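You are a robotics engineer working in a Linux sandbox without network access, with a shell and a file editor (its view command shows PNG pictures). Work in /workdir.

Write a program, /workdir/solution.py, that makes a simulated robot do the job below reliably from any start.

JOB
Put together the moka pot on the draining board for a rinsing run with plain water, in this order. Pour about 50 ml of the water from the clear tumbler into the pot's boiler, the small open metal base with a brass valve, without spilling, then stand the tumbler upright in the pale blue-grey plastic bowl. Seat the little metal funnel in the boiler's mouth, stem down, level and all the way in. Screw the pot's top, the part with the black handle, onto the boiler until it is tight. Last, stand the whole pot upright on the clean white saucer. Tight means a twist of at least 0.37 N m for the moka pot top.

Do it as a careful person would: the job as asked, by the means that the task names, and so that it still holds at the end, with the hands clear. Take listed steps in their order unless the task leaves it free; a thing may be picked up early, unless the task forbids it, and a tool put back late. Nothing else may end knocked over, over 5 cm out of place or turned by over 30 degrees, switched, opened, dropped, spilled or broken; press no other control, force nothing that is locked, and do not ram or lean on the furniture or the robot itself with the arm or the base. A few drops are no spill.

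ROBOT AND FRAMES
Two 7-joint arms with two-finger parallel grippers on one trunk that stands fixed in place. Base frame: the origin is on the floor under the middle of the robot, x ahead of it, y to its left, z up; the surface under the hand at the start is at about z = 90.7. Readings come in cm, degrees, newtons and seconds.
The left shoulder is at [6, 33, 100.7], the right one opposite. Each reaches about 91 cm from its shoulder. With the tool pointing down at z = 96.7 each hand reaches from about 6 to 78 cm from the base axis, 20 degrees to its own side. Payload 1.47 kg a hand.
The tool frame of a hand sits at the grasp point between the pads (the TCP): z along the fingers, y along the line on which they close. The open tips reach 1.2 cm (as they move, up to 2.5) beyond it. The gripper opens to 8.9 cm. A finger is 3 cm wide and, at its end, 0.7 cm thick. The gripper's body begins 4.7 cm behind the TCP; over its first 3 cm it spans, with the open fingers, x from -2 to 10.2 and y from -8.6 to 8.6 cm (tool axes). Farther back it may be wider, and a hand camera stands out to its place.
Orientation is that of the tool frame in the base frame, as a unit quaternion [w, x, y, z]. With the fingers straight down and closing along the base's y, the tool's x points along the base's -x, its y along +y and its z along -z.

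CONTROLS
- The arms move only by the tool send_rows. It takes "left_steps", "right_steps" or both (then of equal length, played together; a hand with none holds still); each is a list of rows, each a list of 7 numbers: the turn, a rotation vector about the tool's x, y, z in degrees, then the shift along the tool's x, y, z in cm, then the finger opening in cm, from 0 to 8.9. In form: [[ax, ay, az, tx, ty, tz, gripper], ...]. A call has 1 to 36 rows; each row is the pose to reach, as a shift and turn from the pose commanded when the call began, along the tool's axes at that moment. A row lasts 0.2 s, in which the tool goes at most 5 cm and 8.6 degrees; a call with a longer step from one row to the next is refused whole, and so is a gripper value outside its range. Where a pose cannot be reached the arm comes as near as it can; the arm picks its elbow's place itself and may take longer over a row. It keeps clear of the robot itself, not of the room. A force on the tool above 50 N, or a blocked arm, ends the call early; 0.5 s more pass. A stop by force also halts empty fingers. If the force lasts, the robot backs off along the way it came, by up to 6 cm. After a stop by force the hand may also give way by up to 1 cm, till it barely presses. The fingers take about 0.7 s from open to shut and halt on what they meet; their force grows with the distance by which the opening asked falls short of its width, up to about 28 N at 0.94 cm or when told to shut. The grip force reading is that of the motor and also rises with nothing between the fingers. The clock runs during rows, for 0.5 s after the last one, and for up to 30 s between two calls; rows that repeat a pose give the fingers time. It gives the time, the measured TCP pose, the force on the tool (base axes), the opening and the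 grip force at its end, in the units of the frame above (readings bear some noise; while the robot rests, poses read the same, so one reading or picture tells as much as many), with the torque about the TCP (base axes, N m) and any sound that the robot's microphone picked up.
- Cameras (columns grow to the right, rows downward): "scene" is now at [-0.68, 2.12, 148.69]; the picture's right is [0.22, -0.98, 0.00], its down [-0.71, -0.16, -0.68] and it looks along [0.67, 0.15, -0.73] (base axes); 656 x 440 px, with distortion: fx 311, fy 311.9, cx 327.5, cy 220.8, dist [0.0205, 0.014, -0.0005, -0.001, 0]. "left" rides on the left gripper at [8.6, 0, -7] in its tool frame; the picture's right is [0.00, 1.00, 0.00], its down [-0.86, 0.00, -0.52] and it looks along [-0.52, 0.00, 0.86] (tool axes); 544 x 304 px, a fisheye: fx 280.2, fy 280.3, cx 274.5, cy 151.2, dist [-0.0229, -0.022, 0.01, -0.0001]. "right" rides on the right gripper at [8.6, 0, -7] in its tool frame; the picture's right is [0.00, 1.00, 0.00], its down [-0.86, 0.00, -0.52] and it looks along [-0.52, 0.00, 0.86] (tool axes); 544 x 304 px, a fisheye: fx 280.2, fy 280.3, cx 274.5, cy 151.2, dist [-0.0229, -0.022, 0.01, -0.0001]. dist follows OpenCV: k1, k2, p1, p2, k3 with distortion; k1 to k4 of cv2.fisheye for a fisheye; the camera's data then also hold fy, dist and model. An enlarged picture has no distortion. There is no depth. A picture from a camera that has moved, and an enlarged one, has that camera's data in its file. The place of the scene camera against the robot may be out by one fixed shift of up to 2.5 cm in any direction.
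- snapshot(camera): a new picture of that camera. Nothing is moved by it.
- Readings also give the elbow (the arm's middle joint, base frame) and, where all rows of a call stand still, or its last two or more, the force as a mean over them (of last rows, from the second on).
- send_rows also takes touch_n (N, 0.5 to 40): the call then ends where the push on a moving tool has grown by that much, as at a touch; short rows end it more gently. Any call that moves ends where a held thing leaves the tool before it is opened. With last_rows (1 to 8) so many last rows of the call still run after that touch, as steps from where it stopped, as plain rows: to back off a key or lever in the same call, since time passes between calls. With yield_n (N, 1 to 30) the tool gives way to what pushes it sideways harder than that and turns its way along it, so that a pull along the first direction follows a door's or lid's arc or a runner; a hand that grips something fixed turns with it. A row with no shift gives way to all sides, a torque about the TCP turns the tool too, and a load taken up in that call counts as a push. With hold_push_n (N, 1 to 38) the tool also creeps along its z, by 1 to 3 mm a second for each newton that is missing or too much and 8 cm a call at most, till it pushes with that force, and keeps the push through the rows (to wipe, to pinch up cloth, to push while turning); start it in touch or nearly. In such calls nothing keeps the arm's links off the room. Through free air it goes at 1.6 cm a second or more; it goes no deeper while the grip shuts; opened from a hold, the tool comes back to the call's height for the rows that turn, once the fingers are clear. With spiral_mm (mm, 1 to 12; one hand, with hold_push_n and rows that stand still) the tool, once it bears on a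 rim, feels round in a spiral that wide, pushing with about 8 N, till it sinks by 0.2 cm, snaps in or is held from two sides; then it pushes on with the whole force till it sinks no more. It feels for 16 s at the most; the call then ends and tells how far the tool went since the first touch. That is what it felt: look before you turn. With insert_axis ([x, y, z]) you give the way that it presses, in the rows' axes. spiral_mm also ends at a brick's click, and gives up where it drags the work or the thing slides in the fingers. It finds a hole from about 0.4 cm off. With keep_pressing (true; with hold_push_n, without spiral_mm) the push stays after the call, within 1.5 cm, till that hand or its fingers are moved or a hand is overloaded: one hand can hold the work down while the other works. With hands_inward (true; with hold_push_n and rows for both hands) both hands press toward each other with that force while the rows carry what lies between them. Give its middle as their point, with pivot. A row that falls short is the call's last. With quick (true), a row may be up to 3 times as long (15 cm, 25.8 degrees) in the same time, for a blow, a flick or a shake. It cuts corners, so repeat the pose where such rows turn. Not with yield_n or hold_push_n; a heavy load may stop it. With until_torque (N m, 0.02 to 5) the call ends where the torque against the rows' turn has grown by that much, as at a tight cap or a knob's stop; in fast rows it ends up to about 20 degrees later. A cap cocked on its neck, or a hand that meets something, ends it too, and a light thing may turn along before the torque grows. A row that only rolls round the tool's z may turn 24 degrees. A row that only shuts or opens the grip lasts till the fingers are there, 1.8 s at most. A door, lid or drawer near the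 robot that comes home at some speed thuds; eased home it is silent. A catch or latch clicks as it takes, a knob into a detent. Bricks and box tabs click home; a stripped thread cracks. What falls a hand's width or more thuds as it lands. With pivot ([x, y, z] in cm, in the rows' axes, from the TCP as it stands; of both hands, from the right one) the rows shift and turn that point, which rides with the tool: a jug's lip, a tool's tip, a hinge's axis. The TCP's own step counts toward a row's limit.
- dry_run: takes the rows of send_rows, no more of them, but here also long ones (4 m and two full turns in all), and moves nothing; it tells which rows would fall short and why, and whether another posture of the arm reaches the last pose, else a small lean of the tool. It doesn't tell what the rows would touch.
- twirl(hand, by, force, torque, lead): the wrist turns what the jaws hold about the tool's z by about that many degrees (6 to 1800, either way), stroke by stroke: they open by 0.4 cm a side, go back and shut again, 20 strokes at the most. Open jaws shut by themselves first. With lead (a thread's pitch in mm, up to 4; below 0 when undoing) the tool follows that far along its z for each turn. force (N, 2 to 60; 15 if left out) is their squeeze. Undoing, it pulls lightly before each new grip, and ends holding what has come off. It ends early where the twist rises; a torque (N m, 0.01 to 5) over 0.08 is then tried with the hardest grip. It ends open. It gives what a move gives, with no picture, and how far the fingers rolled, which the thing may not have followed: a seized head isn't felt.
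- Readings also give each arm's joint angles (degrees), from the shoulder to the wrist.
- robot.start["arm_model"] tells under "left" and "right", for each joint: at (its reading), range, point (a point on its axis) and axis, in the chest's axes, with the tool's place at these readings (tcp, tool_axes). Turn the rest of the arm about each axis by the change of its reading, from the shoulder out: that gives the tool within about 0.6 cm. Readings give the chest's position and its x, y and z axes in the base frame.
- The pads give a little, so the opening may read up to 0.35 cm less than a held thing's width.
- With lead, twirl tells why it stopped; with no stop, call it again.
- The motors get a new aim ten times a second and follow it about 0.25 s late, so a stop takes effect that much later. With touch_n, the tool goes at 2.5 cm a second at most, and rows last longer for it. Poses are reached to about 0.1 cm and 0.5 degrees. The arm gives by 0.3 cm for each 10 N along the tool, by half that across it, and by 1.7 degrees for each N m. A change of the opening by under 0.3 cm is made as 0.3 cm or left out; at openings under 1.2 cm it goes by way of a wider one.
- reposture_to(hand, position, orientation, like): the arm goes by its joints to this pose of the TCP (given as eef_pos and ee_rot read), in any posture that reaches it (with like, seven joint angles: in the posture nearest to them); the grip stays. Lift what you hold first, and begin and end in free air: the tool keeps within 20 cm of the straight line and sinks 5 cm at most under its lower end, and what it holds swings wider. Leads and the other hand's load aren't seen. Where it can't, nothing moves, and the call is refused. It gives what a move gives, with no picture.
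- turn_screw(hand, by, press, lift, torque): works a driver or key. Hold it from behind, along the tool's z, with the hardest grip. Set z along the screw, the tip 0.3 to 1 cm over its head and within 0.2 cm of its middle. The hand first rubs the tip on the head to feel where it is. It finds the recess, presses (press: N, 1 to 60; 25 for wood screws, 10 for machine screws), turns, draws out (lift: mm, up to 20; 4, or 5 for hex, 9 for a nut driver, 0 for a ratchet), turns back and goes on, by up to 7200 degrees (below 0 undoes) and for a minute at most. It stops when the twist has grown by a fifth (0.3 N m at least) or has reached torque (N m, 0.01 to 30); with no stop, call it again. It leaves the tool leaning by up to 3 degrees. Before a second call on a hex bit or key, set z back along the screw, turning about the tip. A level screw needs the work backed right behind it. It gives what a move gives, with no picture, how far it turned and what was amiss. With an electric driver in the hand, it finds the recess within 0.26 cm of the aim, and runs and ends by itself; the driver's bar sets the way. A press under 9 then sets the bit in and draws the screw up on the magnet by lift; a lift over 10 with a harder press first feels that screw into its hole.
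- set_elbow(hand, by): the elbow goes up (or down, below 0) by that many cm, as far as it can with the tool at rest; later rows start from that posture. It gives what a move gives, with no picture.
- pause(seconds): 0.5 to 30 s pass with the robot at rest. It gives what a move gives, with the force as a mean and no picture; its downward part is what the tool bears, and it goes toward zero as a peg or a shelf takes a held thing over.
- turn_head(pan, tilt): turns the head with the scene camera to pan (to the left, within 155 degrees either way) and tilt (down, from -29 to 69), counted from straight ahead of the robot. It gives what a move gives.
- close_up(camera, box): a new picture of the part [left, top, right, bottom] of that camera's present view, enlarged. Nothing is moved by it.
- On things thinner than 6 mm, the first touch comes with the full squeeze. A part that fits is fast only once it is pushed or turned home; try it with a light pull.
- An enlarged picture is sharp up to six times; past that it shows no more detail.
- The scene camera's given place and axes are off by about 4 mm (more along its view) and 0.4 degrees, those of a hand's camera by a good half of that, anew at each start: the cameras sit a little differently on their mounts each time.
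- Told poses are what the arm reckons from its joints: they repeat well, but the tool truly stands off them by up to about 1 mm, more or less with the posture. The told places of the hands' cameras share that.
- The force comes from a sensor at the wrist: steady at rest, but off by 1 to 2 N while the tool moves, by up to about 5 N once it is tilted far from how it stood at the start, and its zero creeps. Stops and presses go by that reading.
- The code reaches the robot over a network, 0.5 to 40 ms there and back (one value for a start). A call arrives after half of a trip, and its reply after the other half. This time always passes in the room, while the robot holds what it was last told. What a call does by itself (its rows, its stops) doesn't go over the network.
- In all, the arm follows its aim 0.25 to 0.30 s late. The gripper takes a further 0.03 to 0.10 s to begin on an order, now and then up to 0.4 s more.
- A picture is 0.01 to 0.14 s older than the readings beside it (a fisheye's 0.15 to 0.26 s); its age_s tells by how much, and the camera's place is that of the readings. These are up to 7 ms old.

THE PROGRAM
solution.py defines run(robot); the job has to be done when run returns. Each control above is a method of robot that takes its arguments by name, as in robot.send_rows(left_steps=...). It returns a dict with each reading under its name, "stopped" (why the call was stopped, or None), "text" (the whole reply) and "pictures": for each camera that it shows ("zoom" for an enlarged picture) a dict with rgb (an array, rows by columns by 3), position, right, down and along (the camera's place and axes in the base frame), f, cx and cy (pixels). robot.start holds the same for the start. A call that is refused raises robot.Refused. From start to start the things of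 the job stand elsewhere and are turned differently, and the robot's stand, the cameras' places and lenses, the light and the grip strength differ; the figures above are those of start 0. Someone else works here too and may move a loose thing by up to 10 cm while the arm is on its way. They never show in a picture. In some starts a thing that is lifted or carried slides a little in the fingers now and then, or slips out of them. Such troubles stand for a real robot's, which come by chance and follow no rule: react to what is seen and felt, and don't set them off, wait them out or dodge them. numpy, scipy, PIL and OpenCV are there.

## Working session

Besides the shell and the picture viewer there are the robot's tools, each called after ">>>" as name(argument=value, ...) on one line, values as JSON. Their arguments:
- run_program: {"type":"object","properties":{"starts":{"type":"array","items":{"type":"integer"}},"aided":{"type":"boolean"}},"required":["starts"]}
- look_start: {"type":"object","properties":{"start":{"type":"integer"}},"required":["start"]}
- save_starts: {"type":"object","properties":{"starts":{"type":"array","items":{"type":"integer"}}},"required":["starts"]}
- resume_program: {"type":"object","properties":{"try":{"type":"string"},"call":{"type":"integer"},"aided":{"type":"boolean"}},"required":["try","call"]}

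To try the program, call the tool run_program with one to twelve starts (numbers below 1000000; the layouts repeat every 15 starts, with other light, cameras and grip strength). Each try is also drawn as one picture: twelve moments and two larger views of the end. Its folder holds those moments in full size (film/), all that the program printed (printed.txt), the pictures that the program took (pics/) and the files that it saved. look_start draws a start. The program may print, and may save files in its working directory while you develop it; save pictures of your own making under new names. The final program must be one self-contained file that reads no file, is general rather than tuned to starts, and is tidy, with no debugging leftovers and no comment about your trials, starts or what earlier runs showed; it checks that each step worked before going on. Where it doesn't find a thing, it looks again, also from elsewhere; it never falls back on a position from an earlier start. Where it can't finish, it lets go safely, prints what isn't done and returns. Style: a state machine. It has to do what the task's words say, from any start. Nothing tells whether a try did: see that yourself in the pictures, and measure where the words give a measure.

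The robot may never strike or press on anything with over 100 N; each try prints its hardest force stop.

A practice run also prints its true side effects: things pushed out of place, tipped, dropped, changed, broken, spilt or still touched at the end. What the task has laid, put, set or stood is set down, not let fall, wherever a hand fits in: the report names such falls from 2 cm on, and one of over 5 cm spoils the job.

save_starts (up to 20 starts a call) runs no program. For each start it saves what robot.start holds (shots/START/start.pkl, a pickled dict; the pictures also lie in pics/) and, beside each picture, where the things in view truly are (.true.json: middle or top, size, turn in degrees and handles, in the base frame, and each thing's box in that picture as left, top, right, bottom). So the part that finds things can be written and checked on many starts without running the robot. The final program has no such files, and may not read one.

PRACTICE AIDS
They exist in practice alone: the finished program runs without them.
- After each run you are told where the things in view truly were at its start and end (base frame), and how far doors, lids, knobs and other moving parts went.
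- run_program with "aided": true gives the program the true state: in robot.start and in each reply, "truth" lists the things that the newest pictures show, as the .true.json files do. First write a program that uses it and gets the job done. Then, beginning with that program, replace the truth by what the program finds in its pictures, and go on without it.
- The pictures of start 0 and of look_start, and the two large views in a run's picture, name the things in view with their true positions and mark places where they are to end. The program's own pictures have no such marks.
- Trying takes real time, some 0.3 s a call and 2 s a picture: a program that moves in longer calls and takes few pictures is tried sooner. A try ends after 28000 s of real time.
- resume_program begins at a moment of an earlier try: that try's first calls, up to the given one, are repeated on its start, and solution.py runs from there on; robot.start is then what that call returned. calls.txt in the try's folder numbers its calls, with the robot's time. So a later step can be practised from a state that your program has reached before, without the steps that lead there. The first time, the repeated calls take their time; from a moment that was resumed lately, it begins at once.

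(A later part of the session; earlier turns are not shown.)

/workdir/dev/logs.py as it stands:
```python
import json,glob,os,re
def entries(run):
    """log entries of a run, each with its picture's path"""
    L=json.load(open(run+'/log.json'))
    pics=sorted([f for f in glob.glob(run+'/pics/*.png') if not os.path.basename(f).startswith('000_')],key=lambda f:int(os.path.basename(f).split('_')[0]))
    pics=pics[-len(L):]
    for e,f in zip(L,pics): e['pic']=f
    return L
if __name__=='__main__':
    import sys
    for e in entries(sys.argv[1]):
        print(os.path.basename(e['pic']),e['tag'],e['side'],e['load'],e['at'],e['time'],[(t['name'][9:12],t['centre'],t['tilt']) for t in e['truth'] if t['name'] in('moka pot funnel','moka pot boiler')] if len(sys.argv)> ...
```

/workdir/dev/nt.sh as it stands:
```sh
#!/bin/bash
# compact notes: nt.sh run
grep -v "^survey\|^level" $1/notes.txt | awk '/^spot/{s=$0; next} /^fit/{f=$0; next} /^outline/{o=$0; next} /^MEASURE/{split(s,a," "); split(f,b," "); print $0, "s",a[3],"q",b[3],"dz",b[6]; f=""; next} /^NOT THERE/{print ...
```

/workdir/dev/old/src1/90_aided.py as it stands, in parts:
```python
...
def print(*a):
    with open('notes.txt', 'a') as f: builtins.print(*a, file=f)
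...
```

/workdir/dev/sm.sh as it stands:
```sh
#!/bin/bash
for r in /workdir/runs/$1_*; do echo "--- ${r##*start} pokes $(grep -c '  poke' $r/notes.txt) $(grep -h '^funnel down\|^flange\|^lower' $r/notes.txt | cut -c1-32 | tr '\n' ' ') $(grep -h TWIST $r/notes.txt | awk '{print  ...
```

>>> run_program(starts=[75,76,77,78,79,80,81,82,83,84,85,86], aided=true)

```text
start 75: the program ran to its end; ended at 481 s after 357 calls; force stops 0; side effects: none; picture: runs/037_start75/film.png
truly, at the start (base frame, cm): tumbler middle [54.1, 30.7, 95.0], turned -146.0 degrees; moka pot boiler middle [42.8, 10.3, 93.3], turned 144.0 degrees; moka pot funnel middle [65.7, -11.3, 93.2], turned -2.0 degrees; moka boiler top [42.8, 10.2, 90.9], turned 144.0 degrees; saucer middle [45.9, -13.5, 91.7], turned -151.0 degrees; ninth curtain ring middle [28.2, 62.4, 83.8], slid to 0.0 (shut 0.0, open 34.8); eighth curtain ring middle [28.2, 68.4, 83.9], slid to -0.0 (shut 0.0, open 29.5); tenth curtain ring middle [28.2, 56.7, 83.8], slid to -0.0 (shut 0.0, open 39.7); seventh curtain ring middle [28.2, 73.6, 83.9], slid to -0.0 (shut 0.0, open 25.2); sixth curtain ring middle [28.2, 79.7, 83.9], slid to 0.0 (shut 0.0, open 19.9); eleventh curtain ring middle [28.2, 48.5, 83.7], slid to -0.0 (shut 0.0, open 47.1); fifth curtain ring middle [28.2, 85.2, 84.0], slid to -0.0 (shut 0.0, open 15.2); twelfth curtain ring middle [28.2, 43.9, 83.7], slid to 0.0 (shut 0.0, open 50.9); moka pot lid middle [61.0, 3.1, 98.3], turned to -0.0 degrees (shut 0.0, open 110.0); fourth curtain ring middle [28.2, 87.6, 84.0], slid to 0.0 (shut 0.0, open 13.6); thirteenth curtain ring middle [28.2, 38.8, 83.7], slid to -0.0 (shut 0.0, open 55.2)
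truly, at the end (base frame, cm): tumbler middle [70.4, 24.6, 95.4], turned 139.0 degrees; moka pot boiler middle [45.9, -13.5, 94.1], turned -174.0 degrees; moka boiler top [45.9, -13.6, 91.7], turned -174.0 degrees; saucer middle [45.9, -13.5, 91.7], turned -151.0 degrees; eleventh curtain ring middle [28.2, 48.5, 83.7], slid to -0.0 (shut 0.0, open 47.1); twelfth curtain ring middle [28.2, 43.9, 83.7], slid to 0.0 (shut 0.0, open 50.9); tenth curtain ring middle [28.2, 56.7, 83.8], slid to -0.0 (shut 0.0, open 39.7); thirteenth curtain ring middle [28.2, 38.8, 83.7], slid to -0.0 (shut 0.0, open 55.2); ninth curtain ring middle [28.2, 62.4, 83.8], slid to 0.0 (shut 0.0, open 34.8); mug middle [61.5, -61.5, 96.7], turned -55.0 degrees; eighth curtain ring middle [28.2, 68.4, 83.9], slid to -0.0 (shut 0.0, open 29.5); worn scouring pad middle [62.2, -48.5, 92.6]; moka pot lid middle [45.9, -13.5, 103.5], turned to -0.0 degrees (shut 0.0, open 110.0); seventh curtain ring middle [28.2, 73.6, 83.9], slid to -0.0 (shut 0.0, open 25.2)
truly, parts that move: ninth curtain ring slides from 0 (shut) to 348 (open) mm: 0 at the start, 0 to 0 on the way, 0 at the end; eighth curtain ring slides from 0 (shut) to 295 (open) mm: -0 at the start, -0 to -0 on the way, -0 at the end; tenth curtain ring slides from 0 (shut) to 397 (open) mm: -0 at the start, -0 to -0 on the way, -0 at the end; seventh curtain ring slides from 0 (shut) to 252 (open) mm: -0 at the start, -0 to -0 on the way, -0 at the end; sixth curtain ring slides from 0 (shut) to 199 (open) mm: 0 at the start, 0 to 0 on the way, 0 at the end; eleventh curtain ring slides from 0 (shut) to 471 (open) mm: -0 at the start, -0 to -0 on the way, -0 at the end; fifth curtain ring slides from 0 (shut) to 152 (open) mm: -0 at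 the start, -0 to -0 on the way, -0 at the end; twelfth curtain ring slides from 0 (shut) to 509 (open) mm: 0 at the start, 0 to 0 on the way, 0 at the end

start 76: the program ran to its end; ended at 461 s after 335 calls; force stops 0; side effects: none; picture: runs/037_start76/film.png
truly, at the start (base frame, cm): tumbler middle [44.0, 34.6, 95.0], turned 100.0 degrees; moka pot boiler middle [42.3, 15.6, 93.3], turned 28.0 degrees; moka pot funnel middle [40.0, 0.5, 93.1], turned -167.0 degrees; moka boiler top [42.3, 15.7, 90.9], turned 28.0 degrees; saucer middle [54.6, -17.0, 91.7], turned -155.0 degrees; moka pot lid middle [56.0, 6.6, 98.2], turned to -0.0 degrees (shut 0.0, open 110.0); moka pot top middle [56.0, 5.3, 94.0], turned -90.0 degrees; thirteenth curtain ring middle [23.2, 38.8, 83.7], slid to -0.0 (shut 0.0, open 55.2)
truly, at the end (base frame, cm): tumbler middle [67.6, 39.0, 95.3], turned 129.0 degrees; moka pot boiler middle [54.5, -17.1, 94.1], turned 155.0 degrees; moka boiler top [54.5, -17.1, 91.7], turned 155.0 degrees; saucer middle [54.6, -17.0, 91.7], turned -155.0 degrees; mug middle [56.5, -61.5, 96.7], turned -55.0 degrees; eleventh curtain ring middle [23.2, 48.5, 83.7], slid to -0.0 (shut 0.0, open 47.1); twelfth curtain ring middle [23.2, 43.9, 83.7], slid to 0.0 (shut 0.0, open 50.9); tenth curtain ring middle [23.2, 56.7, 83.8], slid to -0.0 (shut 0.0, open 39.7); worn scouring pad middle [57.2, -48.5, 92.6]; ninth curtain ring middle [23.2, 62.4, 83.8], slid to 0.0 (shut 0.0, open 34.8); eighth curtain ring middle [23.2, 68.4, 83.9], slid to -0.0 (shut 0.0, open 29.5); moka pot lid middle [54.5, -17.1, 103.6], turned to -0.0 degrees (shut 0.0, open 110.0)
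truly, parts that move: moka pot lid turns from 0 (shut) to 110 (open) degrees: -0 at the start, -0 to -0 on the way, -0 at the end; thirteenth curtain ring slides from 0 (shut) to 552 (open) mm: -0 at the start, -0 to -0 on the way, -0 at the end; eleventh curtain ring slides from 0 (shut) to 471 (open) mm: -0 at the start, -0 to -0 on the way, -0 at the end; twelfth curtain ring slides from 0 (shut) to 509 (open) mm: 0 at the start, 0 to 0 on the way, 0 at the end; tenth curtain ring slides from 0 (shut) to 397 (open) mm: -0 at the start, -0 to -0 on the way, -0 at the end; ninth curtain ring slides from 0 (shut) to 348 (open) mm: 0 at the start, 0 to 0 on the way, 0 at the end; eighth curtain ring slides from 0 (shut) to 295 (open) mm: -0 at the start, -0 to -0 on the way, -0 at the end; dishwasher programme dial turns from 0 (shut) to 180 (open) degrees: 0 at the start, 0 to 0 on the way, 0 at the end

start 77: the program ran to its end; ended at 492 s after 366 calls; force stops 0; side effects: none; picture: runs/037_start77/film.png
truly, at the start (base frame, cm): tumbler middle [47.8, 34.3, 94.9], turned -32.0 degrees; moka pot boiler middle [54.0, 17.6, 93.2], turned 14.0 degrees; moka pot funnel middle [39.3, 20.2, 93.0], turned 127.0 degrees; moka boiler top [54.0, 17.7, 90.9], turned 14.0 degrees; saucer middle [49.0, -21.3, 91.7], turned 85.0 degrees; moka pot lid middle [56.0, 1.2, 98.2], turned to -0.0 degrees (shut 0.0, open 110.0); thirteenth curtain ring middle [23.2, 33.8, 83.7], slid to -0.0 (shut 0.0, open 55.2); moka pot top middle [56.0, -0.1, 94.0], turned -90.0 degrees; twelfth curtain ring middle [23.2, 38.9, 83.7], slid to 0.0 (shut 0.0, open 50.9); eleventh curtain ring middle [23.2, 43.5, 83.7], slid to -0.0 (shut 0.0, open 47.1); tenth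 curtain ring middle [23.2, 51.7, 83.8], slid to -0.0 (shut 0.0, open 39.7)
truly, at the end (base frame, cm): tumbler middle [69.7, 32.9, 95.4], turned -25.0 degrees; moka pot boiler middle [48.9, -21.3, 94.1], turned 160.0 degrees; moka boiler top [48.9, -21.3, 91.7], turned 160.0 degrees; saucer middle [49.0, -21.3, 91.7], turned 85.0 degrees; tenth curtain ring middle [23.2, 51.7, 83.8], slid to -0.0 (shut 0.0, open 39.7); moka pot lid middle [48.9, -21.3, 103.6], turned to -0.0 degrees (shut 0.0, open 110.0); eleventh curtain ring middle [23.2, 43.5, 83.7], slid to -0.0 (shut 0.0, open 47.1); ninth curtain ring middle [23.2, 57.4, 83.8], slid to 0.0 (shut 0.0, open 34.8); mug middle [56.5, -66.5, 96.7], turned -55.0 degrees; worn scouring pad middle [57.2, -53.5, 92.6]; twelfth curtain ring middle [23.2, 38.9, 83.7], slid to 0.0 (shut 0.0, open 50.9); eighth curtain ring middle [23.2, 63.4, 83.9], slid to -0.0 (shut 0.0, open 29.5); moka pot top middle [49.9, -22.0, 99.3], turned -35.0 degrees; thirteenth curtain ring middle [23.2, 33.8, 83.7], slid to -0.0 (shut 0.0, open 55.2); seventh curtain ring middle [23.2, 68.6, 83.9], slid to -0.0 (shut 0.0, open 25.2)
truly, parts that move: moka pot lid turns from 0 (shut) to 110 (open) degrees: -0 at the start, -0 to -0 on the way, -0 at the end; thirteenth curtain ring slides from 0 (shut) to 552 (open) mm: -0 at the start, -0 to -0 on the way, -0 at the end; twelfth curtain ring slides from 0 (shut) to 509 (open) mm: 0 at the start, 0 to 0 on the way, 0 at the end; eleventh curtain ring slides from 0 (shut) to 471 (open) mm: -0 at the start, -0 to -0 on the way, -0 at the end; tenth curtain ring slides from 0 (shut) to 397 (open) mm: -0 at the start, -0 to -0 on the way, -0 at the end; ninth curtain ring slides from 0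 (shut) to 348 (open) mm: 0 at the start, 0 to 0 on the way, 0 at the end; eighth curtain ring slides from 0 (shut) to 295 (open) mm: -0 at the start, -0 to -0 on the way, -0 at the end; seventh curtain ring slides from 0 (shut) to 252 (open) mm: -0 at the start, -0 to -0 on the way, -0 at the end

start 78: the program ran to its end; ended at 457 s after 335 calls; force stops 0; side effects: none; picture: runs/037_start78/film.png
truly, at the start (base frame, cm): tumbler middle [46.5, 27.2, 95.0], turned 168.0 degrees; moka pot boiler middle [42.3, 5.7, 93.3], turned 52.0 degrees; suds bowl top [68.1, 26.2, 90.8], turned 24.0 degrees; moka pot funnel middle [36.6, 18.7, 93.0], turned -149.0 degrees; moka boiler top [42.3, 5.7, 90.9], turned 52.0 degrees; saucer middle [44.6, -20.9, 91.7], turned -177.0 degrees; moka pot lid middle [56.0, 1.0, 98.2], turned to -0.0 degrees (shut 0.0, open 110.0); moka pot top middle [56.0, -0.3, 94.0], turned -90.0 degrees
truly, at the end (base frame, cm): tumbler middle [68.2, 26.2, 95.4], turned 71.0 degrees; moka pot boiler middle [44.7, -20.9, 94.1], turned 148.0 degrees; moka boiler top [44.7, -20.9, 91.7], turned 148.0 degrees; saucer middle [44.6, -20.9, 91.7], turned -177.0 degrees; moka pot lid middle [44.7, -20.8, 103.6], turned to -0.0 degrees (shut 0.0, open 110.0); tenth curtain ring middle [23.2, 51.7, 83.8], slid to -0.0 (shut 0.0, open 39.7); eleventh curtain ring middle [23.2, 43.5, 83.7], slid to -0.0 (shut 0.0, open 47.1); ninth curtain ring middle [23.2, 57.4, 83.8], slid to 0.0 (shut 0.0, open 34.8); moka pot top middle [45.5, -21.8, 99.3], turned -49.0 degrees; mug middle [56.5, -66.5, 96.7], turned -55.0 degrees; worn scouring pad middle [57.2, -53.5, 92.6]; twelfth curtain ring middle [23.2, 38.9, 83.7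], slid to 0.0 (shut 0.0, open 50.9); eighth curtain ring middle [23.2, 63.4, 83.9], slid to -0.0 (shut 0.0, open 29.5); seventh curtain ring middle [23.2, 68.6, 83.9], slid to -0.0 (shut 0.0, open 25.2)
truly, parts that move: moka pot lid turns from 0 (shut) to 110 (open) degrees: -0 at the start, -0 to -0 on the way, -0 at the end; tenth curtain ring slides from 0 (shut) to 397 (open) mm: -0 at the start, -0 to -0 on the way, -0 at the end; eleventh curtain ring slides from 0 (shut) to 471 (open) mm: -0 at the start, -0 to -0 on the way, -0 at the end; ninth curtain ring slides from 0 (shut) to 348 (open) mm: 0 at the start, 0 to 0 on the way, 0 at the end; twelfth curtain ring slides from 0 (shut) to 509 (open) mm: 0 at the start, 0 to 0 on the way, 0 at the end; eighth curtain ring slides from 0 (shut) to 295 (open) mm: -0 at the start, -0 to -0 on the way, -0 at the end; seventh curtain ring slides from 0 (shut) to 252 (open) mm: -0 at the start, -0 to -0 on the way, -0 at the end; dishwasher power key slides from 0 (shut) to 2 (open) mm: -0 at the start, -0 to -0 on the way, -0 at the end

start 79: the program ran to its end; ended at 551 s after 411 calls; force stops 0; side effects: none; picture: runs/037_start79/film.png
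truly, at the start (base frame, cm): tumbler middle [61.0, 25.7, 95.0], turned 152.0 degrees; moka pot boiler middle [38.5, 7.7, 93.2], turned -93.0 degrees; suds bowl top [55.8, 9.9, 90.9], turned 84.0 degrees; moka pot funnel middle [36.6, -16.1, 93.2], turned 158.0 degrees; moka boiler top [38.6, 7.7, 90.9], turned -93.0 degrees; saucer middle [57.8, -29.6, 91.7], turned -25.0 degrees; moka pot lid middle [56.0, -5.5, 98.2], turned to -0.0 degrees (shut 0.0, open 110.0); small plastic bowl middle [55.8, 9.9, 94.3], turned 84.0 degrees; moka pot top middle [56.0, -6.8, 94.0], turned -90.0 degrees
truly, at the end (base frame, cm): tumbler middle [56.0, 9.9, 95.5], turned 121.0 degrees; moka pot boiler middle [57.8, -29.8, 94.1], turned 27.0 degrees; moka boiler top [57.7, -29.7, 91.8], turned 27.0 degrees; saucer middle [57.8, -29.6, 91.7], turned -25.0 degrees; ninth curtain ring middle [23.1, 52.4, 83.8], slid to 0.0 (shut 0.0, open 34.8); tenth curtain ring middle [23.1, 46.7, 83.8], slid to -0.0 (shut 0.0, open 39.7); moka pot lid middle [57.8, -29.6, 103.6], turned to -0.0 degrees (shut 0.0, open 110.0); eighth curtain ring middle [23.1, 58.5, 83.9], slid to -0.0 (shut 0.0, open 29.5); eleventh curtain ring middle [23.1, 38.5, 83.7], slid to -0.0 (shut 0.0, open 47.1); seventh curtain ring middle [23.1, 63.6, 83.9], slid to -0.0 (shut 0.0, open 25.2); worn scouring pad middle [57.2, -58.5, 92.6]; moka pot top middle [58.9, -30.0, 99.4], turned -18.0 degrees; mug middle [56.5, -71.5, 96.7], turned -55.0 degrees; twelfth curtain ring middle [23.1, 33.9, 83.7], slid to 0.0 (shut 0.0, open 50.9); sixth curtain ring middle [23.1, 69.7, 83.9], slid to 0.0 (shut 0.0, open 19.9); thirteenth curtain ring middle [23.1, 28.8, 83.7], slid to -0.0 (shut 0.0, open 55.2)
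truly, parts that move: moka pot lid turns from 0 (shut) to 110 (open) degrees: -0 at the start, -0 to -0 on the way, -0 at the end; ninth curtain ring slides from 0 (shut) to 348 (open) mm: 0 at the start, 0 to 0 on the way, 0 at the end; tenth curtain ring slides from 0 (shut) to 397 (open) mm: -0 at the start, -0 to -0 on the way, -0 at the end; eighth curtain ring slides from 0 (shut) to 295 (open) mm: -0 at the start, -0 to -0 on the way, -0 at the end; eleventh curtain ring slides from 0 (shut) to 471 (open) mm: -0 at the start, -0 to -0 on the way, -0 at the end; seventh curtain ring slides from 0 (shut) to 252 (open) mm: -0 at the start, -0 to -0 on the way, -0 at the end; twelfth curtain ring slides from 0 (shut) to 509 (open) mm: 0 at the start, 0 to 0 on the way, 0 at the end; sixth curtain ring slides from 0 (shut) to 199 (open) mm: 0 at the start, 0 to 0 on the way, 0 at the end

start 80: the program ran to its end; ended at 507 s after 385 calls; force stops 0; side effects: none; picture: runs/037_start80/film.png
truly, at the start (base frame, cm): tumbler middle [56.9, 40.2, 94.9], turned -109.0 degrees; moka pot boiler middle [42.5, 10.6, 93.3], turned -14.0 degrees; moka pot funnel middle [43.1, 0.9, 93.1], turned 27.0 degrees; moka boiler top [42.5, 10.6, 90.9], turned -14.0 degrees; saucer middle [57.8, -20.0, 91.7], turned -139.0 degrees; moka pot lid middle [58.2, -1.9, 98.3], turned to -0.0 degrees (shut 0.0, open 110.0); moka pot top middle [58.2, -3.2, 94.1], turned -90.0 degrees; thirteenth curtain ring middle [28.1, 38.8, 83.7], slid to -0.0 (shut 0.0, open 55.2); twelfth curtain ring middle [28.1, 43.9, 83.7], slid to 0.0 (shut 0.0, open 50.9); eleventh curtain ring middle [28.1, 48.5, 83.7], slid to -0.0 (shut 0.0, open 47.1)
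truly, at the end (base frame, cm): tumbler middle [68.9, 21.5, 95.5], turned -104.0 degrees; moka pot boiler middle [57.8, -20.1, 94.1], turned 119.0 degrees; suds bowl top [68.7, 21.4, 90.9], turned 12.0 degrees; moka boiler top [57.7, -20.1, 91.8], turned 119.0 degrees; saucer middle [57.8, -20.0, 91.7], turned -139.0 degrees; eleventh curtain ring middle [28.1, 48.5, 83.7], slid to -0.0 (shut 0.0, open 47.1); twelfth curtain ring middle [28.1, 43.9, 83.7], slid to 0.0 (shut 0.0, open 50.9); tenth curtain ring middle [28.1, 56.7, 83.8], slid to -0.0 (shut 0.0, open 39.7); thirteenth curtain ring middle [28.1, 38.8, 83.7], slid to -0.0 (shut 0.0, open 55.2); ninth curtain ring middle [28.1, 62.4, 83.8], slid to 0.0 (shut 0.0, open 34.8); mug middle [61.5, -61.5, 96.7], turned -55.0 degrees; eighth curtain ring middle [28.1, 68.5, 83.9], slid to -0.0 (shut 0.0, open 29.5); worn scouring pad middle [62.2, -48.5, 92.6]; moka pot lid middle [57.7, -20.0, 103.6], turned to -0.0 degrees (shut 0.0, open 110.0)
truly, parts that move: moka pot lid turns from 0 (shut) to 110 (open) degrees: -0 at the start, -0 to 0.9 on the way, -0 at the end; thirteenth curtain ring slides from 0 (shut) to 552 (open) mm: -0 at the start, -0 to -0 on the way, -0 at the end; twelfth curtain ring slides from 0 (shut) to 509 (open) mm: 0 at the start, 0 to 0 on the way, 0 at the end; eleventh curtain ring slides from 0 (shut) to 471 (open) mm: -0 at the start, -0 to -0 on the way, -0 at the end; tenth curtain ring slides from 0 (shut) to 397 (open) mm: -0 at the start, -0 to -0 on the way, -0 at the end; ninth curtain ring slides from 0 (shut) to 348 (open) mm: 0 at the start, 0 to 0 on the way, 0 at the end; eighth curtain ring slides from 0 (shut) to 295 (open) mm: -0 at the start, -0 to -0 on the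 way, -0 at the end; seventh curtain ring slides from 0 (shut) to 252 (open) mm: -0 at the start, -0 to -0 on the way, -0 at the end

start 81: the program ran to its end; ended at 439 s after 328 calls; force stops 0; side effects: none; picture: runs/037_start81/film.png
truly, at the start (base frame, cm): tumbler middle [42.4, 22.0, 95.0], turned 158.0 degrees; moka pot boiler middle [51.1, 8.0, 93.2], turned 149.0 degrees; moka pot funnel middle [45.9, -4.1, 93.1], turned 173.0 degrees; moka boiler top [51.1, 7.9, 90.9], turned 149.0 degrees; saucer middle [45.6, -22.8, 91.7], turned -63.0 degrees; moka pot lid middle [61.0, -8.4, 98.3], turned to -0.0 degrees (shut 0.0, open 110.0); moka pot top middle [61.0, -9.7, 94.1], turned -90.0 degrees
truly, at the end (base frame, cm): tumbler middle [67.5, 8.4, 95.5], turned 169.0 degrees; moka pot boiler middle [45.4, -22.7, 94.1], turned -103.0 degrees; suds bowl top [67.3, 8.3, 90.9], turned 150.0 degrees; moka boiler top [45.4, -22.7, 91.7], turned -103.0 degrees; saucer middle [45.6, -22.8, 91.7], turned -63.0 degrees; moka pot lid middle [45.4, -22.7, 103.5], turned to -0.0 degrees (shut 0.0, open 110.0); ninth curtain ring middle [28.1, 52.4, 83.8], slid to 0.0 (shut 0.0, open 34.8); tenth curtain ring middle [28.1, 46.7, 83.8], slid to -0.0 (shut 0.0, open 39.7); moka pot top middle [46.4, -23.4, 99.3], turned -36.0 degrees; eighth curtain ring middle [28.1, 58.5, 83.9], slid to -0.0 (shut 0.0, open 29.5); eleventh curtain ring middle [28.1, 38.5, 83.7], slid to -0.0 (shut 0.0, open 47.1); seventh curtain ring middle [28.1, 63.6, 83.9], slid to -0.0 (shut 0.0, open 25.2); twelfth curtain ring middle [28.1, 33.9, 83.7], slid to 0.0 (shut 0.0, open 50.9); sixth curtain ring middle [28.1, 69.7, 83.9], slid to 0.0 (shut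 0.0, open 19.9); thirteenth curtain ring middle [28.1, 28.8, 83.7], slid to -0.0 (shut 0.0, open 55.2); worn scouring pad middle [62.2, -58.5, 92.6]
truly, parts that move: moka pot lid turns from 0 (shut) to 110 (open) degrees: -0 at the start, -0 to -0 on the way, -0 at the end; ninth curtain ring slides from 0 (shut) to 348 (open) mm: 0 at the start, 0 to 0 on the way, 0 at the end; tenth curtain ring slides from 0 (shut) to 397 (open) mm: -0 at the start, -0 to -0 on the way, -0 at the end; eighth curtain ring slides from 0 (shut) to 295 (open) mm: -0 at the start, -0 to -0 on the way, -0 at the end; eleventh curtain ring slides from 0 (shut) to 471 (open) mm: -0 at the start, -0 to -0 on the way, -0 at the end; seventh curtain ring slides from 0 (shut) to 252 (open) mm: -0 at the start, -0 to -0 on the way, -0 at the end; twelfth curtain ring slides from 0 (shut) to 509 (open) mm: 0 at the start, 0 to 0 on the way, 0 at the end; sixth curtain ring slides from 0 (shut) to 199 (open) mm: 0 at the start, 0 to 0 on the way, 0 at the end

start 82: the program ran to its end; ended at 495 s after 359 calls; force stops 0; side effects: none; picture: runs/037_start82/film.png
truly, at the start (base frame, cm): tumbler middle [40.8, 30.0, 95.0], turned -163.0 degrees; moka pot boiler middle [39.3, 17.8, 93.2], turned 41.0 degrees; moka pot funnel middle [50.0, 11.6, 93.0], turned 103.0 degrees; moka boiler top [39.3, 17.8, 90.9], turned 41.0 degrees; saucer middle [46.1, -21.0, 91.7], turned 15.0 degrees; moka pot lid middle [56.0, 1.9, 98.2], turned to -0.0 degrees (shut 0.0, open 110.0); moka pot top middle [56.0, 0.6, 94.0], turned -90.0 degrees; mesh basket middle [75.0, -12.1, 98.3], turned -90.0 degrees; splatter screen middle [82.6, -9.9, 112.4], turned -90.0 degrees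; thirteenth curtain ring middle [23.2, 33.8, 83.7], slid to -0.0 (shut 0.0, open 55.2)
truly, at the end (base frame, cm): tumbler middle [64.8, 29.0, 95.4], turned -167.0 degrees; moka pot boiler middle [46.2, -20.8, 94.1], turned 141.0 degrees; moka boiler top [46.2, -20.9, 91.7], turned 141.0 degrees; saucer middle [46.1, -21.0, 91.7], turned 15.0 degrees; moka pot lid middle [46.2, -20.8, 103.6], turned to -0.0 degrees (shut 0.0, open 110.0); tenth curtain ring middle [23.2, 51.7, 83.8], slid to -0.0 (shut 0.0, open 39.7); eleventh curtain ring middle [23.2, 43.5, 83.7], slid to -0.0 (shut 0.0, open 47.1); ninth curtain ring middle [23.2, 57.4, 83.8], slid to 0.0 (shut 0.0, open 34.8); mug middle [56.5, -66.5, 96.7], turned -55.0 degrees; moka pot top middle [47.2, -21.5, 99.3], turned -34.0 degrees; worn scouring pad middle [57.2, -53.5, 92.6]; twelfth curtain ring middle [23.2, 38.9, 83.7], slid to 0.0 (shut 0.0, open 50.9); eighth curtain ring middle [23.2, 63.4, 83.9], slid to -0.0 (shut 0.0, open 29.5); thirteenth curtain ring middle [23.2, 33.8, 83.7], slid to -0.0 (shut 0.0, open 55.2); seventh curtain ring middle [23.2, 68.6, 83.9], slid to -0.0 (shut 0.0, open 25.2)
truly, parts that move: moka pot lid turns from 0 (shut) to 110 (open) degrees: -0 at the start, -0 to -0 on the way, -0 at the end; thirteenth curtain ring slides from 0 (shut) to 552 (open) mm: -0 at the start, -0 to -0 on the way, -0 at the end; tenth curtain ring slides from 0 (shut) to 397 (open) mm: -0 at the start, -0 to -0 on the way, -0 at the end; eleventh curtain ring slides from 0 (shut) to 471 (open) mm: -0 at the start, -0 to -0 on the way, -0 at the end; ninth curtain ring slides from 0 (shut) to 348 (open) mm: 0 at the start, 0 to 0 on the way, 0 at the end; twelfth curtain ring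 slides from 0 (shut) to 509 (open) mm: 0 at the start, 0 to 0 on the way, 0 at the end; eighth curtain ring slides from 0 (shut) to 295 (open) mm: -0 at the start, -0 to -0 on the way, -0 at the end; seventh curtain ring slides from 0 (shut) to 252 (open) mm: -0 at the start, -0 to -0 on the way, -0 at the end

start 83: the program ran to its end; ended at 488 s after 371 calls; force stops 0; side effects: none; picture: runs/037_start83/film.png
truly, at the start (base frame, cm): tumbler middle [56.6, 11.4, 95.1], turned 128.0 degrees; moka pot boiler middle [41.1, 8.7, 93.3], turned 76.0 degrees; suds bowl top [61.1, 27.5, 90.8], turned -102.0 degrees; moka pot funnel middle [44.9, 21.5, 93.0], turned -57.0 degrees; moka boiler top [41.0, 8.7, 90.9], turned 76.0 degrees; saucer middle [42.2, -7.2, 91.6], turned 80.0 degrees; moka pot lid middle [56.0, -2.3, 98.3], turned to -0.0 degrees (shut 0.0, open 110.0); moka pot top middle [56.0, -3.6, 94.1], turned -90.0 degrees; small plastic bowl middle [61.1, 27.5, 94.2], turned -102.0 degrees; thirteenth curtain ring middle [23.2, 33.8, 83.7], slid to -0.0 (shut 0.0, open 55.2); twelfth curtain ring middle [23.2, 38.9, 83.7], slid to 0.0 (shut 0.0, open 50.9)
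truly, at the end (base frame, cm): tumbler middle [61.3, 27.4, 95.4], turned 94.0 degrees; moka pot boiler middle [42.1, -7.2, 94.0], turned 157.0 degrees; moka boiler top [42.1, -7.3, 91.6], turned 157.0 degrees; saucer middle [42.2, -7.2, 91.6], turned 80.0 degrees; tenth curtain ring middle [23.2, 51.7, 83.8], slid to -0.0 (shut 0.0, open 39.7); eleventh curtain ring middle [23.2, 43.5, 83.7], slid to -0.0 (shut 0.0, open 47.1); ninth curtain ring middle [23.2, 57.4, 83.8], slid to 0.0 (shut 0.0, open 34.8); mug middle [56.5, -66.5, 96.7], turned -55.0 degrees; worn scouring pad middle [57.2, -53.5, 92.6]; twelfth curtain ring middle [23.2, 38.9, 83.7], slid to 0.0 (shut 0.0, open 50.9); eighth curtain ring middle [23.2, 63.4, 83.9], slid to -0.0 (shut 0.0, open 29.5); seventh curtain ring middle [23.2, 68.6, 83.9], slid to -0.0 (shut 0.0, open 25.2)
truly, parts that move: moka pot lid turns from 0 (shut) to 110 (open) degrees: -0 at the start, -0 to -0 on the way, -0 at the end; thirteenth curtain ring slides from 0 (shut) to 552 (open) mm: -0 at the start, -0 to -0 on the way, -0 at the end; twelfth curtain ring slides from 0 (shut) to 509 (open) mm: 0 at the start, 0 to 0 on the way, 0 at the end; tenth curtain ring slides from 0 (shut) to 397 (open) mm: -0 at the start, -0 to -0 on the way, -0 at the end; eleventh curtain ring slides from 0 (shut) to 471 (open) mm: -0 at the start, -0 to -0 on the way, -0 at the end; ninth curtain ring slides from 0 (shut) to 348 (open) mm: 0 at the start, 0 to 0 on the way, 0 at the end; eighth curtain ring slides from 0 (shut) to 295 (open) mm: -0 at the start, -0 to -0 on the way, -0 at the end; seventh curtain ring slides from 0 (shut) to 252 (open) mm: -0 at the start, -0 to -0 on the way, -0 at the end

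start 84: the program ran to its end; ended at 604 s after 489 calls; force stops 0; side effects: none; picture: runs/037_start84/film.png
truly, at the start (base frame, cm): tumbler middle [47.4, 27.7, 95.0], turned 103.0 degrees; moka pot boiler middle [60.9, 13.2, 93.2], turned 54.0 degrees; moka pot funnel middle [49.3, 9.6, 93.0], turned 178.0 degrees; moka boiler top [60.9, 13.2, 90.9], turned 54.0 degrees; saucer middle [68.0, -22.3, 91.7], turned -95.0 degrees; thirteenth curtain ring middle [33.2, 33.8, 83.7], slid to -0.0 (shut 0.0, open 55.2); twelfth curtain ring middle [33.2, 38.9, 83.7], slid to 0.0 (shut 0.0, open 50.9); eleventh curtain ring middle [33.2, 43.5, 83.7], slid to -0.0 (shut 0.0, open 47.1); moka pot lid middle [66.0, 0.0, 98.2], turned to -0.0 degrees (shut 0.0, open 110.0)
truly, at the end (base frame, cm): tumbler middle [77.0, 27.6, 95.4], turned 70.0 degrees; moka pot boiler middle [47.1, -2.7, 93.3], turned 52.0 degrees; moka pot funnel middle [61.8, 1.5, 92.1], turned 152.0 degrees; moka boiler top [47.1, -2.7, 91.0], turned 52.0 degrees; saucer middle [68.0, -22.3, 91.7], turned -95.0 degrees; tenth curtain ring middle [33.2, 51.7, 83.8], slid to -0.0 (shut 0.0, open 39.7); eleventh curtain ring middle [33.2, 43.5, 83.7], slid to -0.0 (shut 0.0, open 47.1); ninth curtain ring middle [33.2, 57.4, 83.8], slid to 0.0 (shut 0.0, open 34.8); twelfth curtain ring middle [33.2, 38.9, 83.7], slid to 0.0 (shut 0.0, open 50.9); eighth curtain ring middle [33.2, 63.4, 83.9], slid to -0.0 (shut 0.0, open 29.5); thirteenth curtain ring middle [33.2, 33.8, 83.7], slid to -0.0 (shut 0.0, open 55.2); seventh curtain ring middle [33.2, 68.6, 83.9], slid to -0.0 (shut 0.0, open 25.2)
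truly, parts that move: thirteenth curtain ring slides from 0 (shut) to 552 (open) mm: -0 at the start, -0 to -0 on the way, -0 at the end; twelfth curtain ring slides from 0 (shut) to 509 (open) mm: 0 at the start, 0 to 0 on the way, 0 at the end; eleventh curtain ring slides from 0 (shut) to 471 (open) mm: -0 at the start, -0 to -0 on the way, -0 at the end; moka pot lid turns from 0 (shut) to 110 (open) degrees: -0 at the start, -0 to -0 on the way, -0 at the end; tenth curtain ring slides from 0 (shut) to 397 (open) mm: -0 at the start, -0 to -0 on the way, -0 at the end; ninth curtain ring slides from 0 (shut) to 348 (open) mm: 0 at the start, 0 to 0 on the way, 0 at the end; eighth curtain ring slides from 0 (shut) to 295 (open) mm: -0 at the start, -0 to -0 on the way, -0 at the end; seventh curtain ring slides from 0 (shut) to 252 (open) mm: -0 at the start, -0 to -0 on the way, -0 at the end
Stopped because the funnel is not where it was. Not done: seating the funnel; screwing the top on; tightening the top; standing the pot on the saucer.

start 85: the program ran to its end; ended at 457 s after 344 calls; force stops 0; side effects: none; picture: runs/037_start85/film.png
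truly, at the start (base frame, cm): tumbler middle [48.5, 17.0, 95.0], turned 75.0 degrees; moka pot boiler middle [38.5, 5.3, 93.3], turned 48.0 degrees; suds bowl top [68.1, 9.3, 90.9], turned 164.0 degrees; moka pot funnel middle [39.4, -14.8, 93.2], turned -138.0 degrees; moka boiler top [38.5, 5.3, 90.9], turned 48.0 degrees; saucer middle [48.8, -28.6, 91.7], turned 165.0 degrees; moka pot lid middle [50.7, -11.9, 98.3], turned to -0.0 degrees (shut 0.0, open 110.0); moka pot top middle [50.7, -13.2, 94.1], turned -90.0 degrees; small plastic bowl middle [68.1, 9.3, 94.3], turned 164.0 degrees
truly, at the end (base frame, cm): tumbler middle [67.6, 9.6, 95.5], turned 58.0 degrees; moka pot boiler middle [48.9, -28.5, 94.1], turned 156.0 degrees; moka boiler top [48.9, -28.6, 91.8], turned 156.0 degrees; saucer middle [48.8, -28.6, 91.7], turned 165.0 degrees; moka pot lid middle [48.9, -28.5, 103.6], turned to -0.0 degrees (shut 0.0, open 110.0); moka pot top middle [49.9, -29.2, 99.4], turned -30.0 degrees; ninth curtain ring middle [23.2, 52.4, 83.8], slid to 0.0 (shut 0.0, open 34.8); tenth curtain ring middle [23.2, 46.7, 83.8], slid to -0.0 (shut 0.0, open 39.7); eighth curtain ring middle [23.2, 58.4, 83.9], slid to -0.0 (shut 0.0, open 29.5); eleventh curtain ring middle [23.2, 38.5, 83.7], slid to -0.0 (shut 0.0, open 47.1); worn scouring pad middle [57.2, -58.5, 92.6]; mug middle [56.5, -71.5, 96.7], turned -55.0 degrees; twelfth curtain ring middle [23.2, 33.9, 83.7], slid to 0.0 (shut 0.0, open 50.9); thirteenth curtain ring middle [23.2, 28.8, 83.7], slid to -0.0 (shut 0.0, open 55.2)
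truly, parts that move: moka pot lid turns from 0 (shut) to 110 (open) degrees: -0 at the start, -0 to -0 on the way, -0 at the end; ninth curtain ring slides from 0 (shut) to 348 (open) mm: 0 at the start, 0 to 0 on the way, 0 at the end; tenth curtain ring slides from 0 (shut) to 397 (open) mm: -0 at the start, -0 to -0 on the way, -0 at the end; eighth curtain ring slides from 0 (shut) to 295 (open) mm: -0 at the start, -0 to -0 on the way, -0 at the end; eleventh curtain ring slides from 0 (shut) to 471 (open) mm: -0 at the start, -0 to -0 on the way, -0 at the end; seventh curtain ring slides from 0 (shut) to 252 (open) mm: -0 at the start, -0 to -0 on the way, -0 at the end; twelfth curtain ring slides from 0 (shut) to 509 (open) mm: 0 at the start, 0 to 0 on the way, 0 at the end; thirteenth curtain ring slides from 0 (shut) to 552 (open) mm: -0 at the start, -0 to -0 on the way, -0 at the end

start 86: the program ran to its end; ended at 580 s after 446 calls; force stops 0; side effects: none; picture: runs/037_start86/film.png
truly, at the start (base frame, cm): tumbler middle [50.5, 38.6, 94.9], turned -95.0 degrees; moka pot boiler middle [47.7, 12.9, 93.3], turned 5.0 degrees; moka pot funnel middle [42.0, 0.2, 93.1], turned -73.0 degrees; moka boiler top [47.7, 12.9, 90.9], turned 5.0 degrees; saucer middle [59.8, -17.7, 91.7], turned -110.0 degrees; moka pot lid middle [61.0, 4.7, 98.2], turned to -0.0 degrees (shut 0.0, open 110.0); moka pot top middle [61.0, 3.4, 94.0], turned -90.0 degrees
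truly, at the end (base frame, cm): tumbler middle [71.9, 21.3, 95.5], turned -81.0 degrees; moka pot boiler middle [60.0, -17.5, 94.1], turned 74.0 degrees; suds bowl top [72.0, 21.1, 90.9], turned 44.0 degrees; moka boiler top [60.0, -17.5, 91.7], turned 74.0 degrees; saucer middle [59.8, -17.7, 91.7], turned -110.0 degrees; eleventh curtain ring middle [28.1, 48.5, 83.7], slid to -0.0 (shut 0.0, open 47.1); twelfth curtain ring middle [28.1, 43.9, 83.7], slid to 0.0 (shut 0.0, open 50.9); tenth curtain ring middle [28.1, 56.7, 83.8], slid to -0.0 (shut 0.0, open 39.7); ninth curtain ring middle [28.1, 62.4, 83.8], slid to 0.0 (shut 0.0, open 34.8); mug middle [61.5, -61.5, 96.7], turned -55.0 degrees; eighth curtain ring middle [28.1, 68.5, 83.9], slid to -0.0 (shut 0.0, open 29.5); worn scouring pad middle [62.2, -48.5, 92.6]; seventh curtain ring middle [28.1, 73.6, 83.9], slid to -0.0 (shut 0.0, open 25.2)
truly, parts that move: moka pot lid turns from 0 (shut) to 110 (open) degrees: -0 at the start, -0 to -0 on the way, -0 at the end; eleventh curtain ring slides from 0 (shut) to 471 (open) mm: -0 at the start, -0 to -0 on the way, -0 at the end; twelfth curtain ring slides from 0 (shut) to 509 (open) mm: 0 at the start, 0 to 0 on the way, 0 at the end; tenth curtain ring slides from 0 (shut) to 397 (open) mm: -0 at the start, -0 to -0 on the way, -0 at the end; ninth curtain ring slides from 0 (shut) to 348 (open) mm: 0 at the start, 0 to 0 on the way, 0 at the end; eighth curtain ring slides from 0 (shut) to 295 (open) mm: -0 at the start, -0 to -0 on the way, -0 at the end; seventh curtain ring slides from 0 (shut) to 252 (open) mm: -0 at the start, -0 to -0 on the way, -0 at the end; dishwasher programme dial turns from 0 (shut) to 180 (open) degrees: 0 at the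 start, 0 to 0 on the way, 0 at the end
```

```bash
cd /workdir/dev; bash sm.sh 037 7; bash nt.sh /workdir/runs/037_start84 150 | sed -n '/take_funnel/,$p' | head -60
```

```text
--- 75 pokes 3 lower tumbler 0.09 lower tumbler 0.15 funnel down [0.25 -0.09 0.73] flange 0.01 lower pot 0.39  12:0.53
POUR -76.82 full 87.5 first 50.0 last 72.9 poured 49.5 lag 0.0 None
--- 76 pokes 3 lower tumbler -0.04 lower tumbler 0.13 funnel down [0.52 0.01 0.76] flange 0.01 lower pot 0.45  16:0.57
POUR -70.37 full 96.4 first 48.3 last 70.5 poured 47.7 lag 2.6 None
--- 77 pokes 3 lower boiler -0.20 lower tumbler -0.05 lower tumbler 0.09 funnel down [0.56 0.00 0.85] flange 0.03 lower pot 0.24  16:0.57
SHIFT boiler left 0.00 [54.38 17.64 90.44] [42.33 5.32 90.53]
POUR -82.27 full 78.5 first 51.9 last 75.6 poured 49.0 lag 2.3 None
--- 78 pokes 3 lower tumbler -0.06 lower tumbler 0.11 funnel down [0.18 -0.11 0.73] flange 0.02 lower pot 0.06  15:0.56
POUR -111.85 full 85.1 first 50.5 last 73.7 poured 50.5 lag 1.8 None
--- 79 pokes 3 lower tumbler 0.00 lower tumbler 0.08 lower funnel -0.07 funnel down [0.21 -0.06 0.60] flange -0.04 lower pot 0.22  13:0.53
POUR -82.90 full 91.8 first 49.2 last 71.8 poured 47.0 lag 2.8 None
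TROUBLE the fingers met 0.0 cm, not the funnel
   MOVED funnel [36.55 -16.14 90.69] [47.90 -25.80 89.73] hand right [33.43 -17.80 103.38] t 230.00
TROUBLE the funnel is not where it was
--- 80 pokes 3 lower tumbler 0.03 lower tumbler 0.10 funnel down [0.18 -0.04 0.69] flange 0.02 lower pot 0.20  16:0.61
POUR -76.41 full 84.3 first 50.7 last 73.9 poured 47.9 lag 2.6 None
   ! 296.30  in row 5 (right hand): the held thing left the tool; 
TROUBLE the top slipped out of the fingers
--- 81 pokes 3 lower tumbler 0.56 lower tumbler 0.08 funnel down [0.01 0.00 0.63] flange -0.05 lower pot 0.25  13:0.53
POUR -74.09 full 109.3 first 45.8 last 67.3 poured 47.4 lag 2.6 None
--- 82 pokes 3 lower tumbler -0.14 lower tumbler -0.08 funnel down [0.17 -0.03 0.67] flange -0.02 lower pot 0.33  15:0.57
POUR -69.55 full 86.6 first 50.2 last 73.2 poured 34.8 lag 2.1 None
POUR -69.55 full 86.6 first 58.1 last 73.3 poured 52.1 lag 1.5 None
--- 83 pokes 3 lower tumbler 0.13 lower tumbler 0.03 lower tumbler 0.05 funnel down [0.23 -0.07 0.74] flange -0.02 lower pot 0.23  16:0.57
SHIFT tumbler left 0.00 [56.50 11.39 90.48] [38.38 30.60 90.34]
POUR -109.89 full 86.0 first 50.4 last 73.4 poured 59.1 lag 0.0 None
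--- 84 pokes 0 lower boiler -0.18 lower tumbler -0.08 lower tumbler 0.27  
SHIFT boiler left 0.00 [61.10 13.30 90.47] [47.12 -2.58 90.59]
POUR -55.88 full 89.6 first 49.6 last 72.4 poured 49.2 lag 2.2 None
   MOVED funnel [49.34 9.56 90.50] [61.80 1.50 89.55] hand right [49.37 9.55 101.55] t 254.40
TROUBLE the funnel has been moved
   MOVED funnel [49.34 9.56 90.50] [61.80 1.50 89.55] hand right [46.83 7.14 103.12] t 263.20
TROUBLE the funnel is not where it was
   MOVED funnel [49.34 9.56 90.50] [61.80 1.50 89.55] hand right [46.90 7.10 103.13] t 319.70
--- 85 pokes 3 lower tumbler -0.17 lower tumbler -0.42 funnel down [0.00 -0.05 0.60] flange -0.08 lower pot 0.15  19:0.53
POUR -85.32 full 82.3 first 51.1 last 74.5 poured 50.4 lag 1.9 None
--- 86 pokes 3 lower tumbler -0.04 lower tumbler 0.18 lower funnel -0.01 funnel down [0.23 -0.00 0.61] flange 0.05 lower pot 0.63  15:0.54
POUR -70.81 full 77.6 first 52.1 last 75.9 poured 51.7 lag 1.4 None
TROUBLE the fingers met 0.0 cm, not the funnel
   MOVED funnel [41.93 0.27 90.57] [47.40 -9.30 89.67] hand right [39.31 -2.11 103.18] t 244.80
   MOVED funnel [46.91 -5.78 90.61] [47.40 -9.30 89.67] hand right [44.02 -7.68 103.30] t 248.20
TROUBLE the funnel is not where it was
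== take_funnel 237.70 call 183
MEASURE funnel right [0.04 -0.04 0.02]  s 0.98 q 0.97 dz 0.01]
   MOVED funnel [49.34 9.56 90.50] [61.80 1.50 89.55] hand right [49.37 9.55 101.55] t 254.40
NOT THERE funnel [12.46 -8.06 -0.95] spot funnel 0.50 [10.60 -4.40] outline funnel 0.06
TROUBLE the funnel has been moved
== recover 254.40 call 201
== take_funnel 258.30 call 204
   MOVED funnel [49.34 9.56 90.50] [61.80 1.50 89.55] hand right [46.83 7.14 103.12] t 263.20
   MOVED funnel [49.34 9.56 90.50] [61.80 1.50 89.55] hand right [46.83 7.14 103.12] t 263.20
MEASURE funnel right None FAILED s 0.49 q  dz 
TROUBLE the funnel is not where it was
== recover 263.20 call 212
== look_round 271.70 call 217
lying funnel 0.39 [38.67 17.79 90.75] -173.74 None
lying funnel 0.43 [39.13 25.37 90.69] 174.32 None
MEASURE funnel left None FAILED s 0.49 q  dz 
== take_funnel 307.10 call 247
   MOVED funnel [49.34 9.56 90.50] [61.80 1.50 89.55] hand right [46.90 7.10 103.13] t 319.70
   MOVED funnel [49.34 9.56 90.50] [61.80 1.50 89.55] hand right [46.90 7.10 103.13] t 319.70
MEASURE funnel right None FAILED s 0.47 q  dz 
TROUBLE the funnel is not where it was
== recover 319.70 call 259
== look_round 328.20 call 264
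lying funnel 0.32 [39.24 30.96 90.65] -176.48 None
lying funnel 0.48 [39.05 31.33 90.65] -170.23 None
MEASURE funnel left None FAILED s 0.47 q  dz 
== take_funnel 359.20 call 289
   MOVED funnel [49.34 9.56 90.50] [61.80 1.50 89.55] hand right [46.87 7.08 103.14] t 372.40
   MOVED funnel [49.34 9.56 90.50] [61.80 1.50 89.55] hand right [46.87 7.08 103.14] t 372.40
MEASURE funnel right None FAILED s 0.48 q  dz 
TROUBLE the funnel is not where it was
== recover 372.40 call 302
== look_round 381.60 call 308
lying funnel 0.36 [38.39 20.79 90.72] 173.95 None
lying funnel 0.52 [38.85 28.56 90.67] 179.08 None
MEASURE funnel left None FAILED s 0.48 q  dz 
== take_funnel 420.20 call 339
   MOVED funnel [49.34 9.56 90.50] [61.80 1.50 89.55] hand right [46.80 7.07 103.14] t 433.50
   MOVED funnel [49.34 9.56 90.50] [61.80 1.50 89.55] hand right [46.80 7.07 103.14] t 433.50
MEASURE funnel right None FAILED s 0.49 q  dz 
TROUBLE the funnel is not where it was
== recover 433.50 call 352
== look_round 441.80 call 357
lying funnel 0.43 [38.62 -20.26 91.03] -179.01 None
lying funnel 0.39 [39.18 -21.83 91.04] -176.01 None
MEASURE funnel right None FAILED s 0.49 q  dz 
== take_funnel 479.60 call 388
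   MOVED funnel [49.34 9.56 90.50] [61.80 1.50 89.55] hand right [46.85 7.07 103.09] t 487.50
   MOVED funnel [49.34 9.56 90.50] [61.80 1.50 89.55] hand right [46.85 7.07 103.09] t 487.50
MEASURE funnel right None FAILED s 0.48 q  dz 
TROUBLE the funnel is not where it was
== recover 487.50 call 398
== look_round 496.00 call 403
lying funnel 0.45 [38.77 44.68 90.54] -169.74 None
lying funnel 0.46 [38.27 38.90 90.59] -175.60 None
MEASURE funnel left None FAILED s 0.48 q  dz 
== take_funnel 531.10 call 430
   MOVED funnel [49.34 9.56 90.50] [61.80 1.50 89.55] hand right [46.85 7.08 103.10] t 542.10
   MOVED funnel [49.34 9.56 90.50] [61.80 1.50 89.55] hand right [46.85 7.08 103.10] t 542.10
MEASURE funnel right None FAILED s 0.48 q  dz 
```

```bash
cd /workdir/dev; cat > /tmp/v4.py <<'E'
exec(open('/workdir/dev/vt.py').read())
E=entries('/workdir/runs/037_start84')
S=[e for e in E if e['n']>195]
sel=[[e for e in S if e['tag']=='confirm funnel'][0]]+[e for e in S if e['tag']=='survey' and e['kind']=='snapshot'][1:8:2]+[[e for e in S if e['tag']=='sight funnel'][0]]
for e in sel: print(e['tag'],e['side'],e['n'],e['pic'][-14:],[(t['name'][9:],t['centre'],t['tilt']) for t in e['truth'] or [] if t['name'] in ('moka pot top','moka pot funnel')])
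ims=[np.array(Image.open(e['pic']).convert('RGB')) for e in sel]
Image.fromarray(np.vstack([np.hstack(ims[i:i+2]) for i in range(0,6,2)])).save('/tmp/o.png')
E
python3 /tmp/v4.py; bash nt.sh /workdir/runs/037_start83 170 | sed -n '/== take_tumbler/,/== take_funnel/p' | grep "HAND\|held\|POUR"; grep "^level" /workdir/runs/037_start83/notes.txt
```

```text
confirm funnel right 198 /229_right.png [('funnel', [61.8, 1.5, 92.1], 63), ('top', [66.0, -1.2, 94.0], 0)]
survey left 226 s/258_left.png [('funnel', [61.8, 1.5, 92.1], 63)]
survey right 237 /269_right.png [('funnel', [61.8, 1.5, 92.1], 63)]
survey left 271 s/305_left.png [('funnel', [61.8, 1.5, 92.1], 63)]
survey right 281 /316_right.png [('funnel', [61.8, 1.5, 92.1], 63)]
sight funnel right 209 /240_right.png [('funnel', [61.8, 1.5, 92.1], 63), ('top', [66.0, -1.2, 94.0], 0)]
HAND lifted tumbler [0.09 -0.01 -0.00] tilt 0 exp 0 w 7.81 t 96.70 call 77
held tumbler q [0.12 0.21] low [-0.16 -0.03 -0.27] turn [-0.88 1.35 -0.01]
HAND hover tumbler [0.06 0.06 0.05] tilt 1 exp 0 w 7.72 t 106.70 call 85
HAND lifted tumbler [0.05 -0.03 0.02] tilt 1 exp 0 w 7.37 t 135.70 call 107
held tumbler q [0.58 0.59] low [-0.09 -0.09 -0.13] turn [-0.10 -1.91 0.25]
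held tumbler q [0.26 0.39] low [0.08 0.01 -0.05] turn [0.03 -3.13 -0.03]
HAND ready tumbler [-0.11 -0.06 -0.31] tilt 53 exp 50 w 7.37 t 154.60 call 119
HAND poured tumbler [-0.03 -0.06 -0.33] tilt 53 exp 50 w 7.37 t 163.70 call 124
held tumbler q [0.59 0.59] low [-0.07 -0.01 0.00] turn [-0.04 1.09 0.08]
POUR -109.89 full 86.0 first 50.4 last 73.4 poured 59.1 lag 0.0 None
held tumbler q [0.59 0.59] low [-0.00 -0.00 -0.00] turn [-0.04 1.07 0.07]
held tumbler q [0.59 0.58] low [0.02 0.04 0.00] turn [-0.09 1.11 0.18]
HAND hover tumbler [0.02 -0.02 -0.33] tilt 3 exp 0 w 7.37 t 190.30 call 145
HAND lifted tumbler [0.18 0.03 0.00] tilt 0 exp 0 w 7.83 t 221.40 call 172
held tumbler q [0.31 0.22] low [0.03 0.03 -0.04] turn [0.32 1.96 -0.09]
HAND hover tumbler [0.08 0.05 -0.03] tilt 0 exp 0 w 7.83 t 234.10 call 184
level 0.29 3.54
level 0.23 1.86
level 0.23 1.83
```

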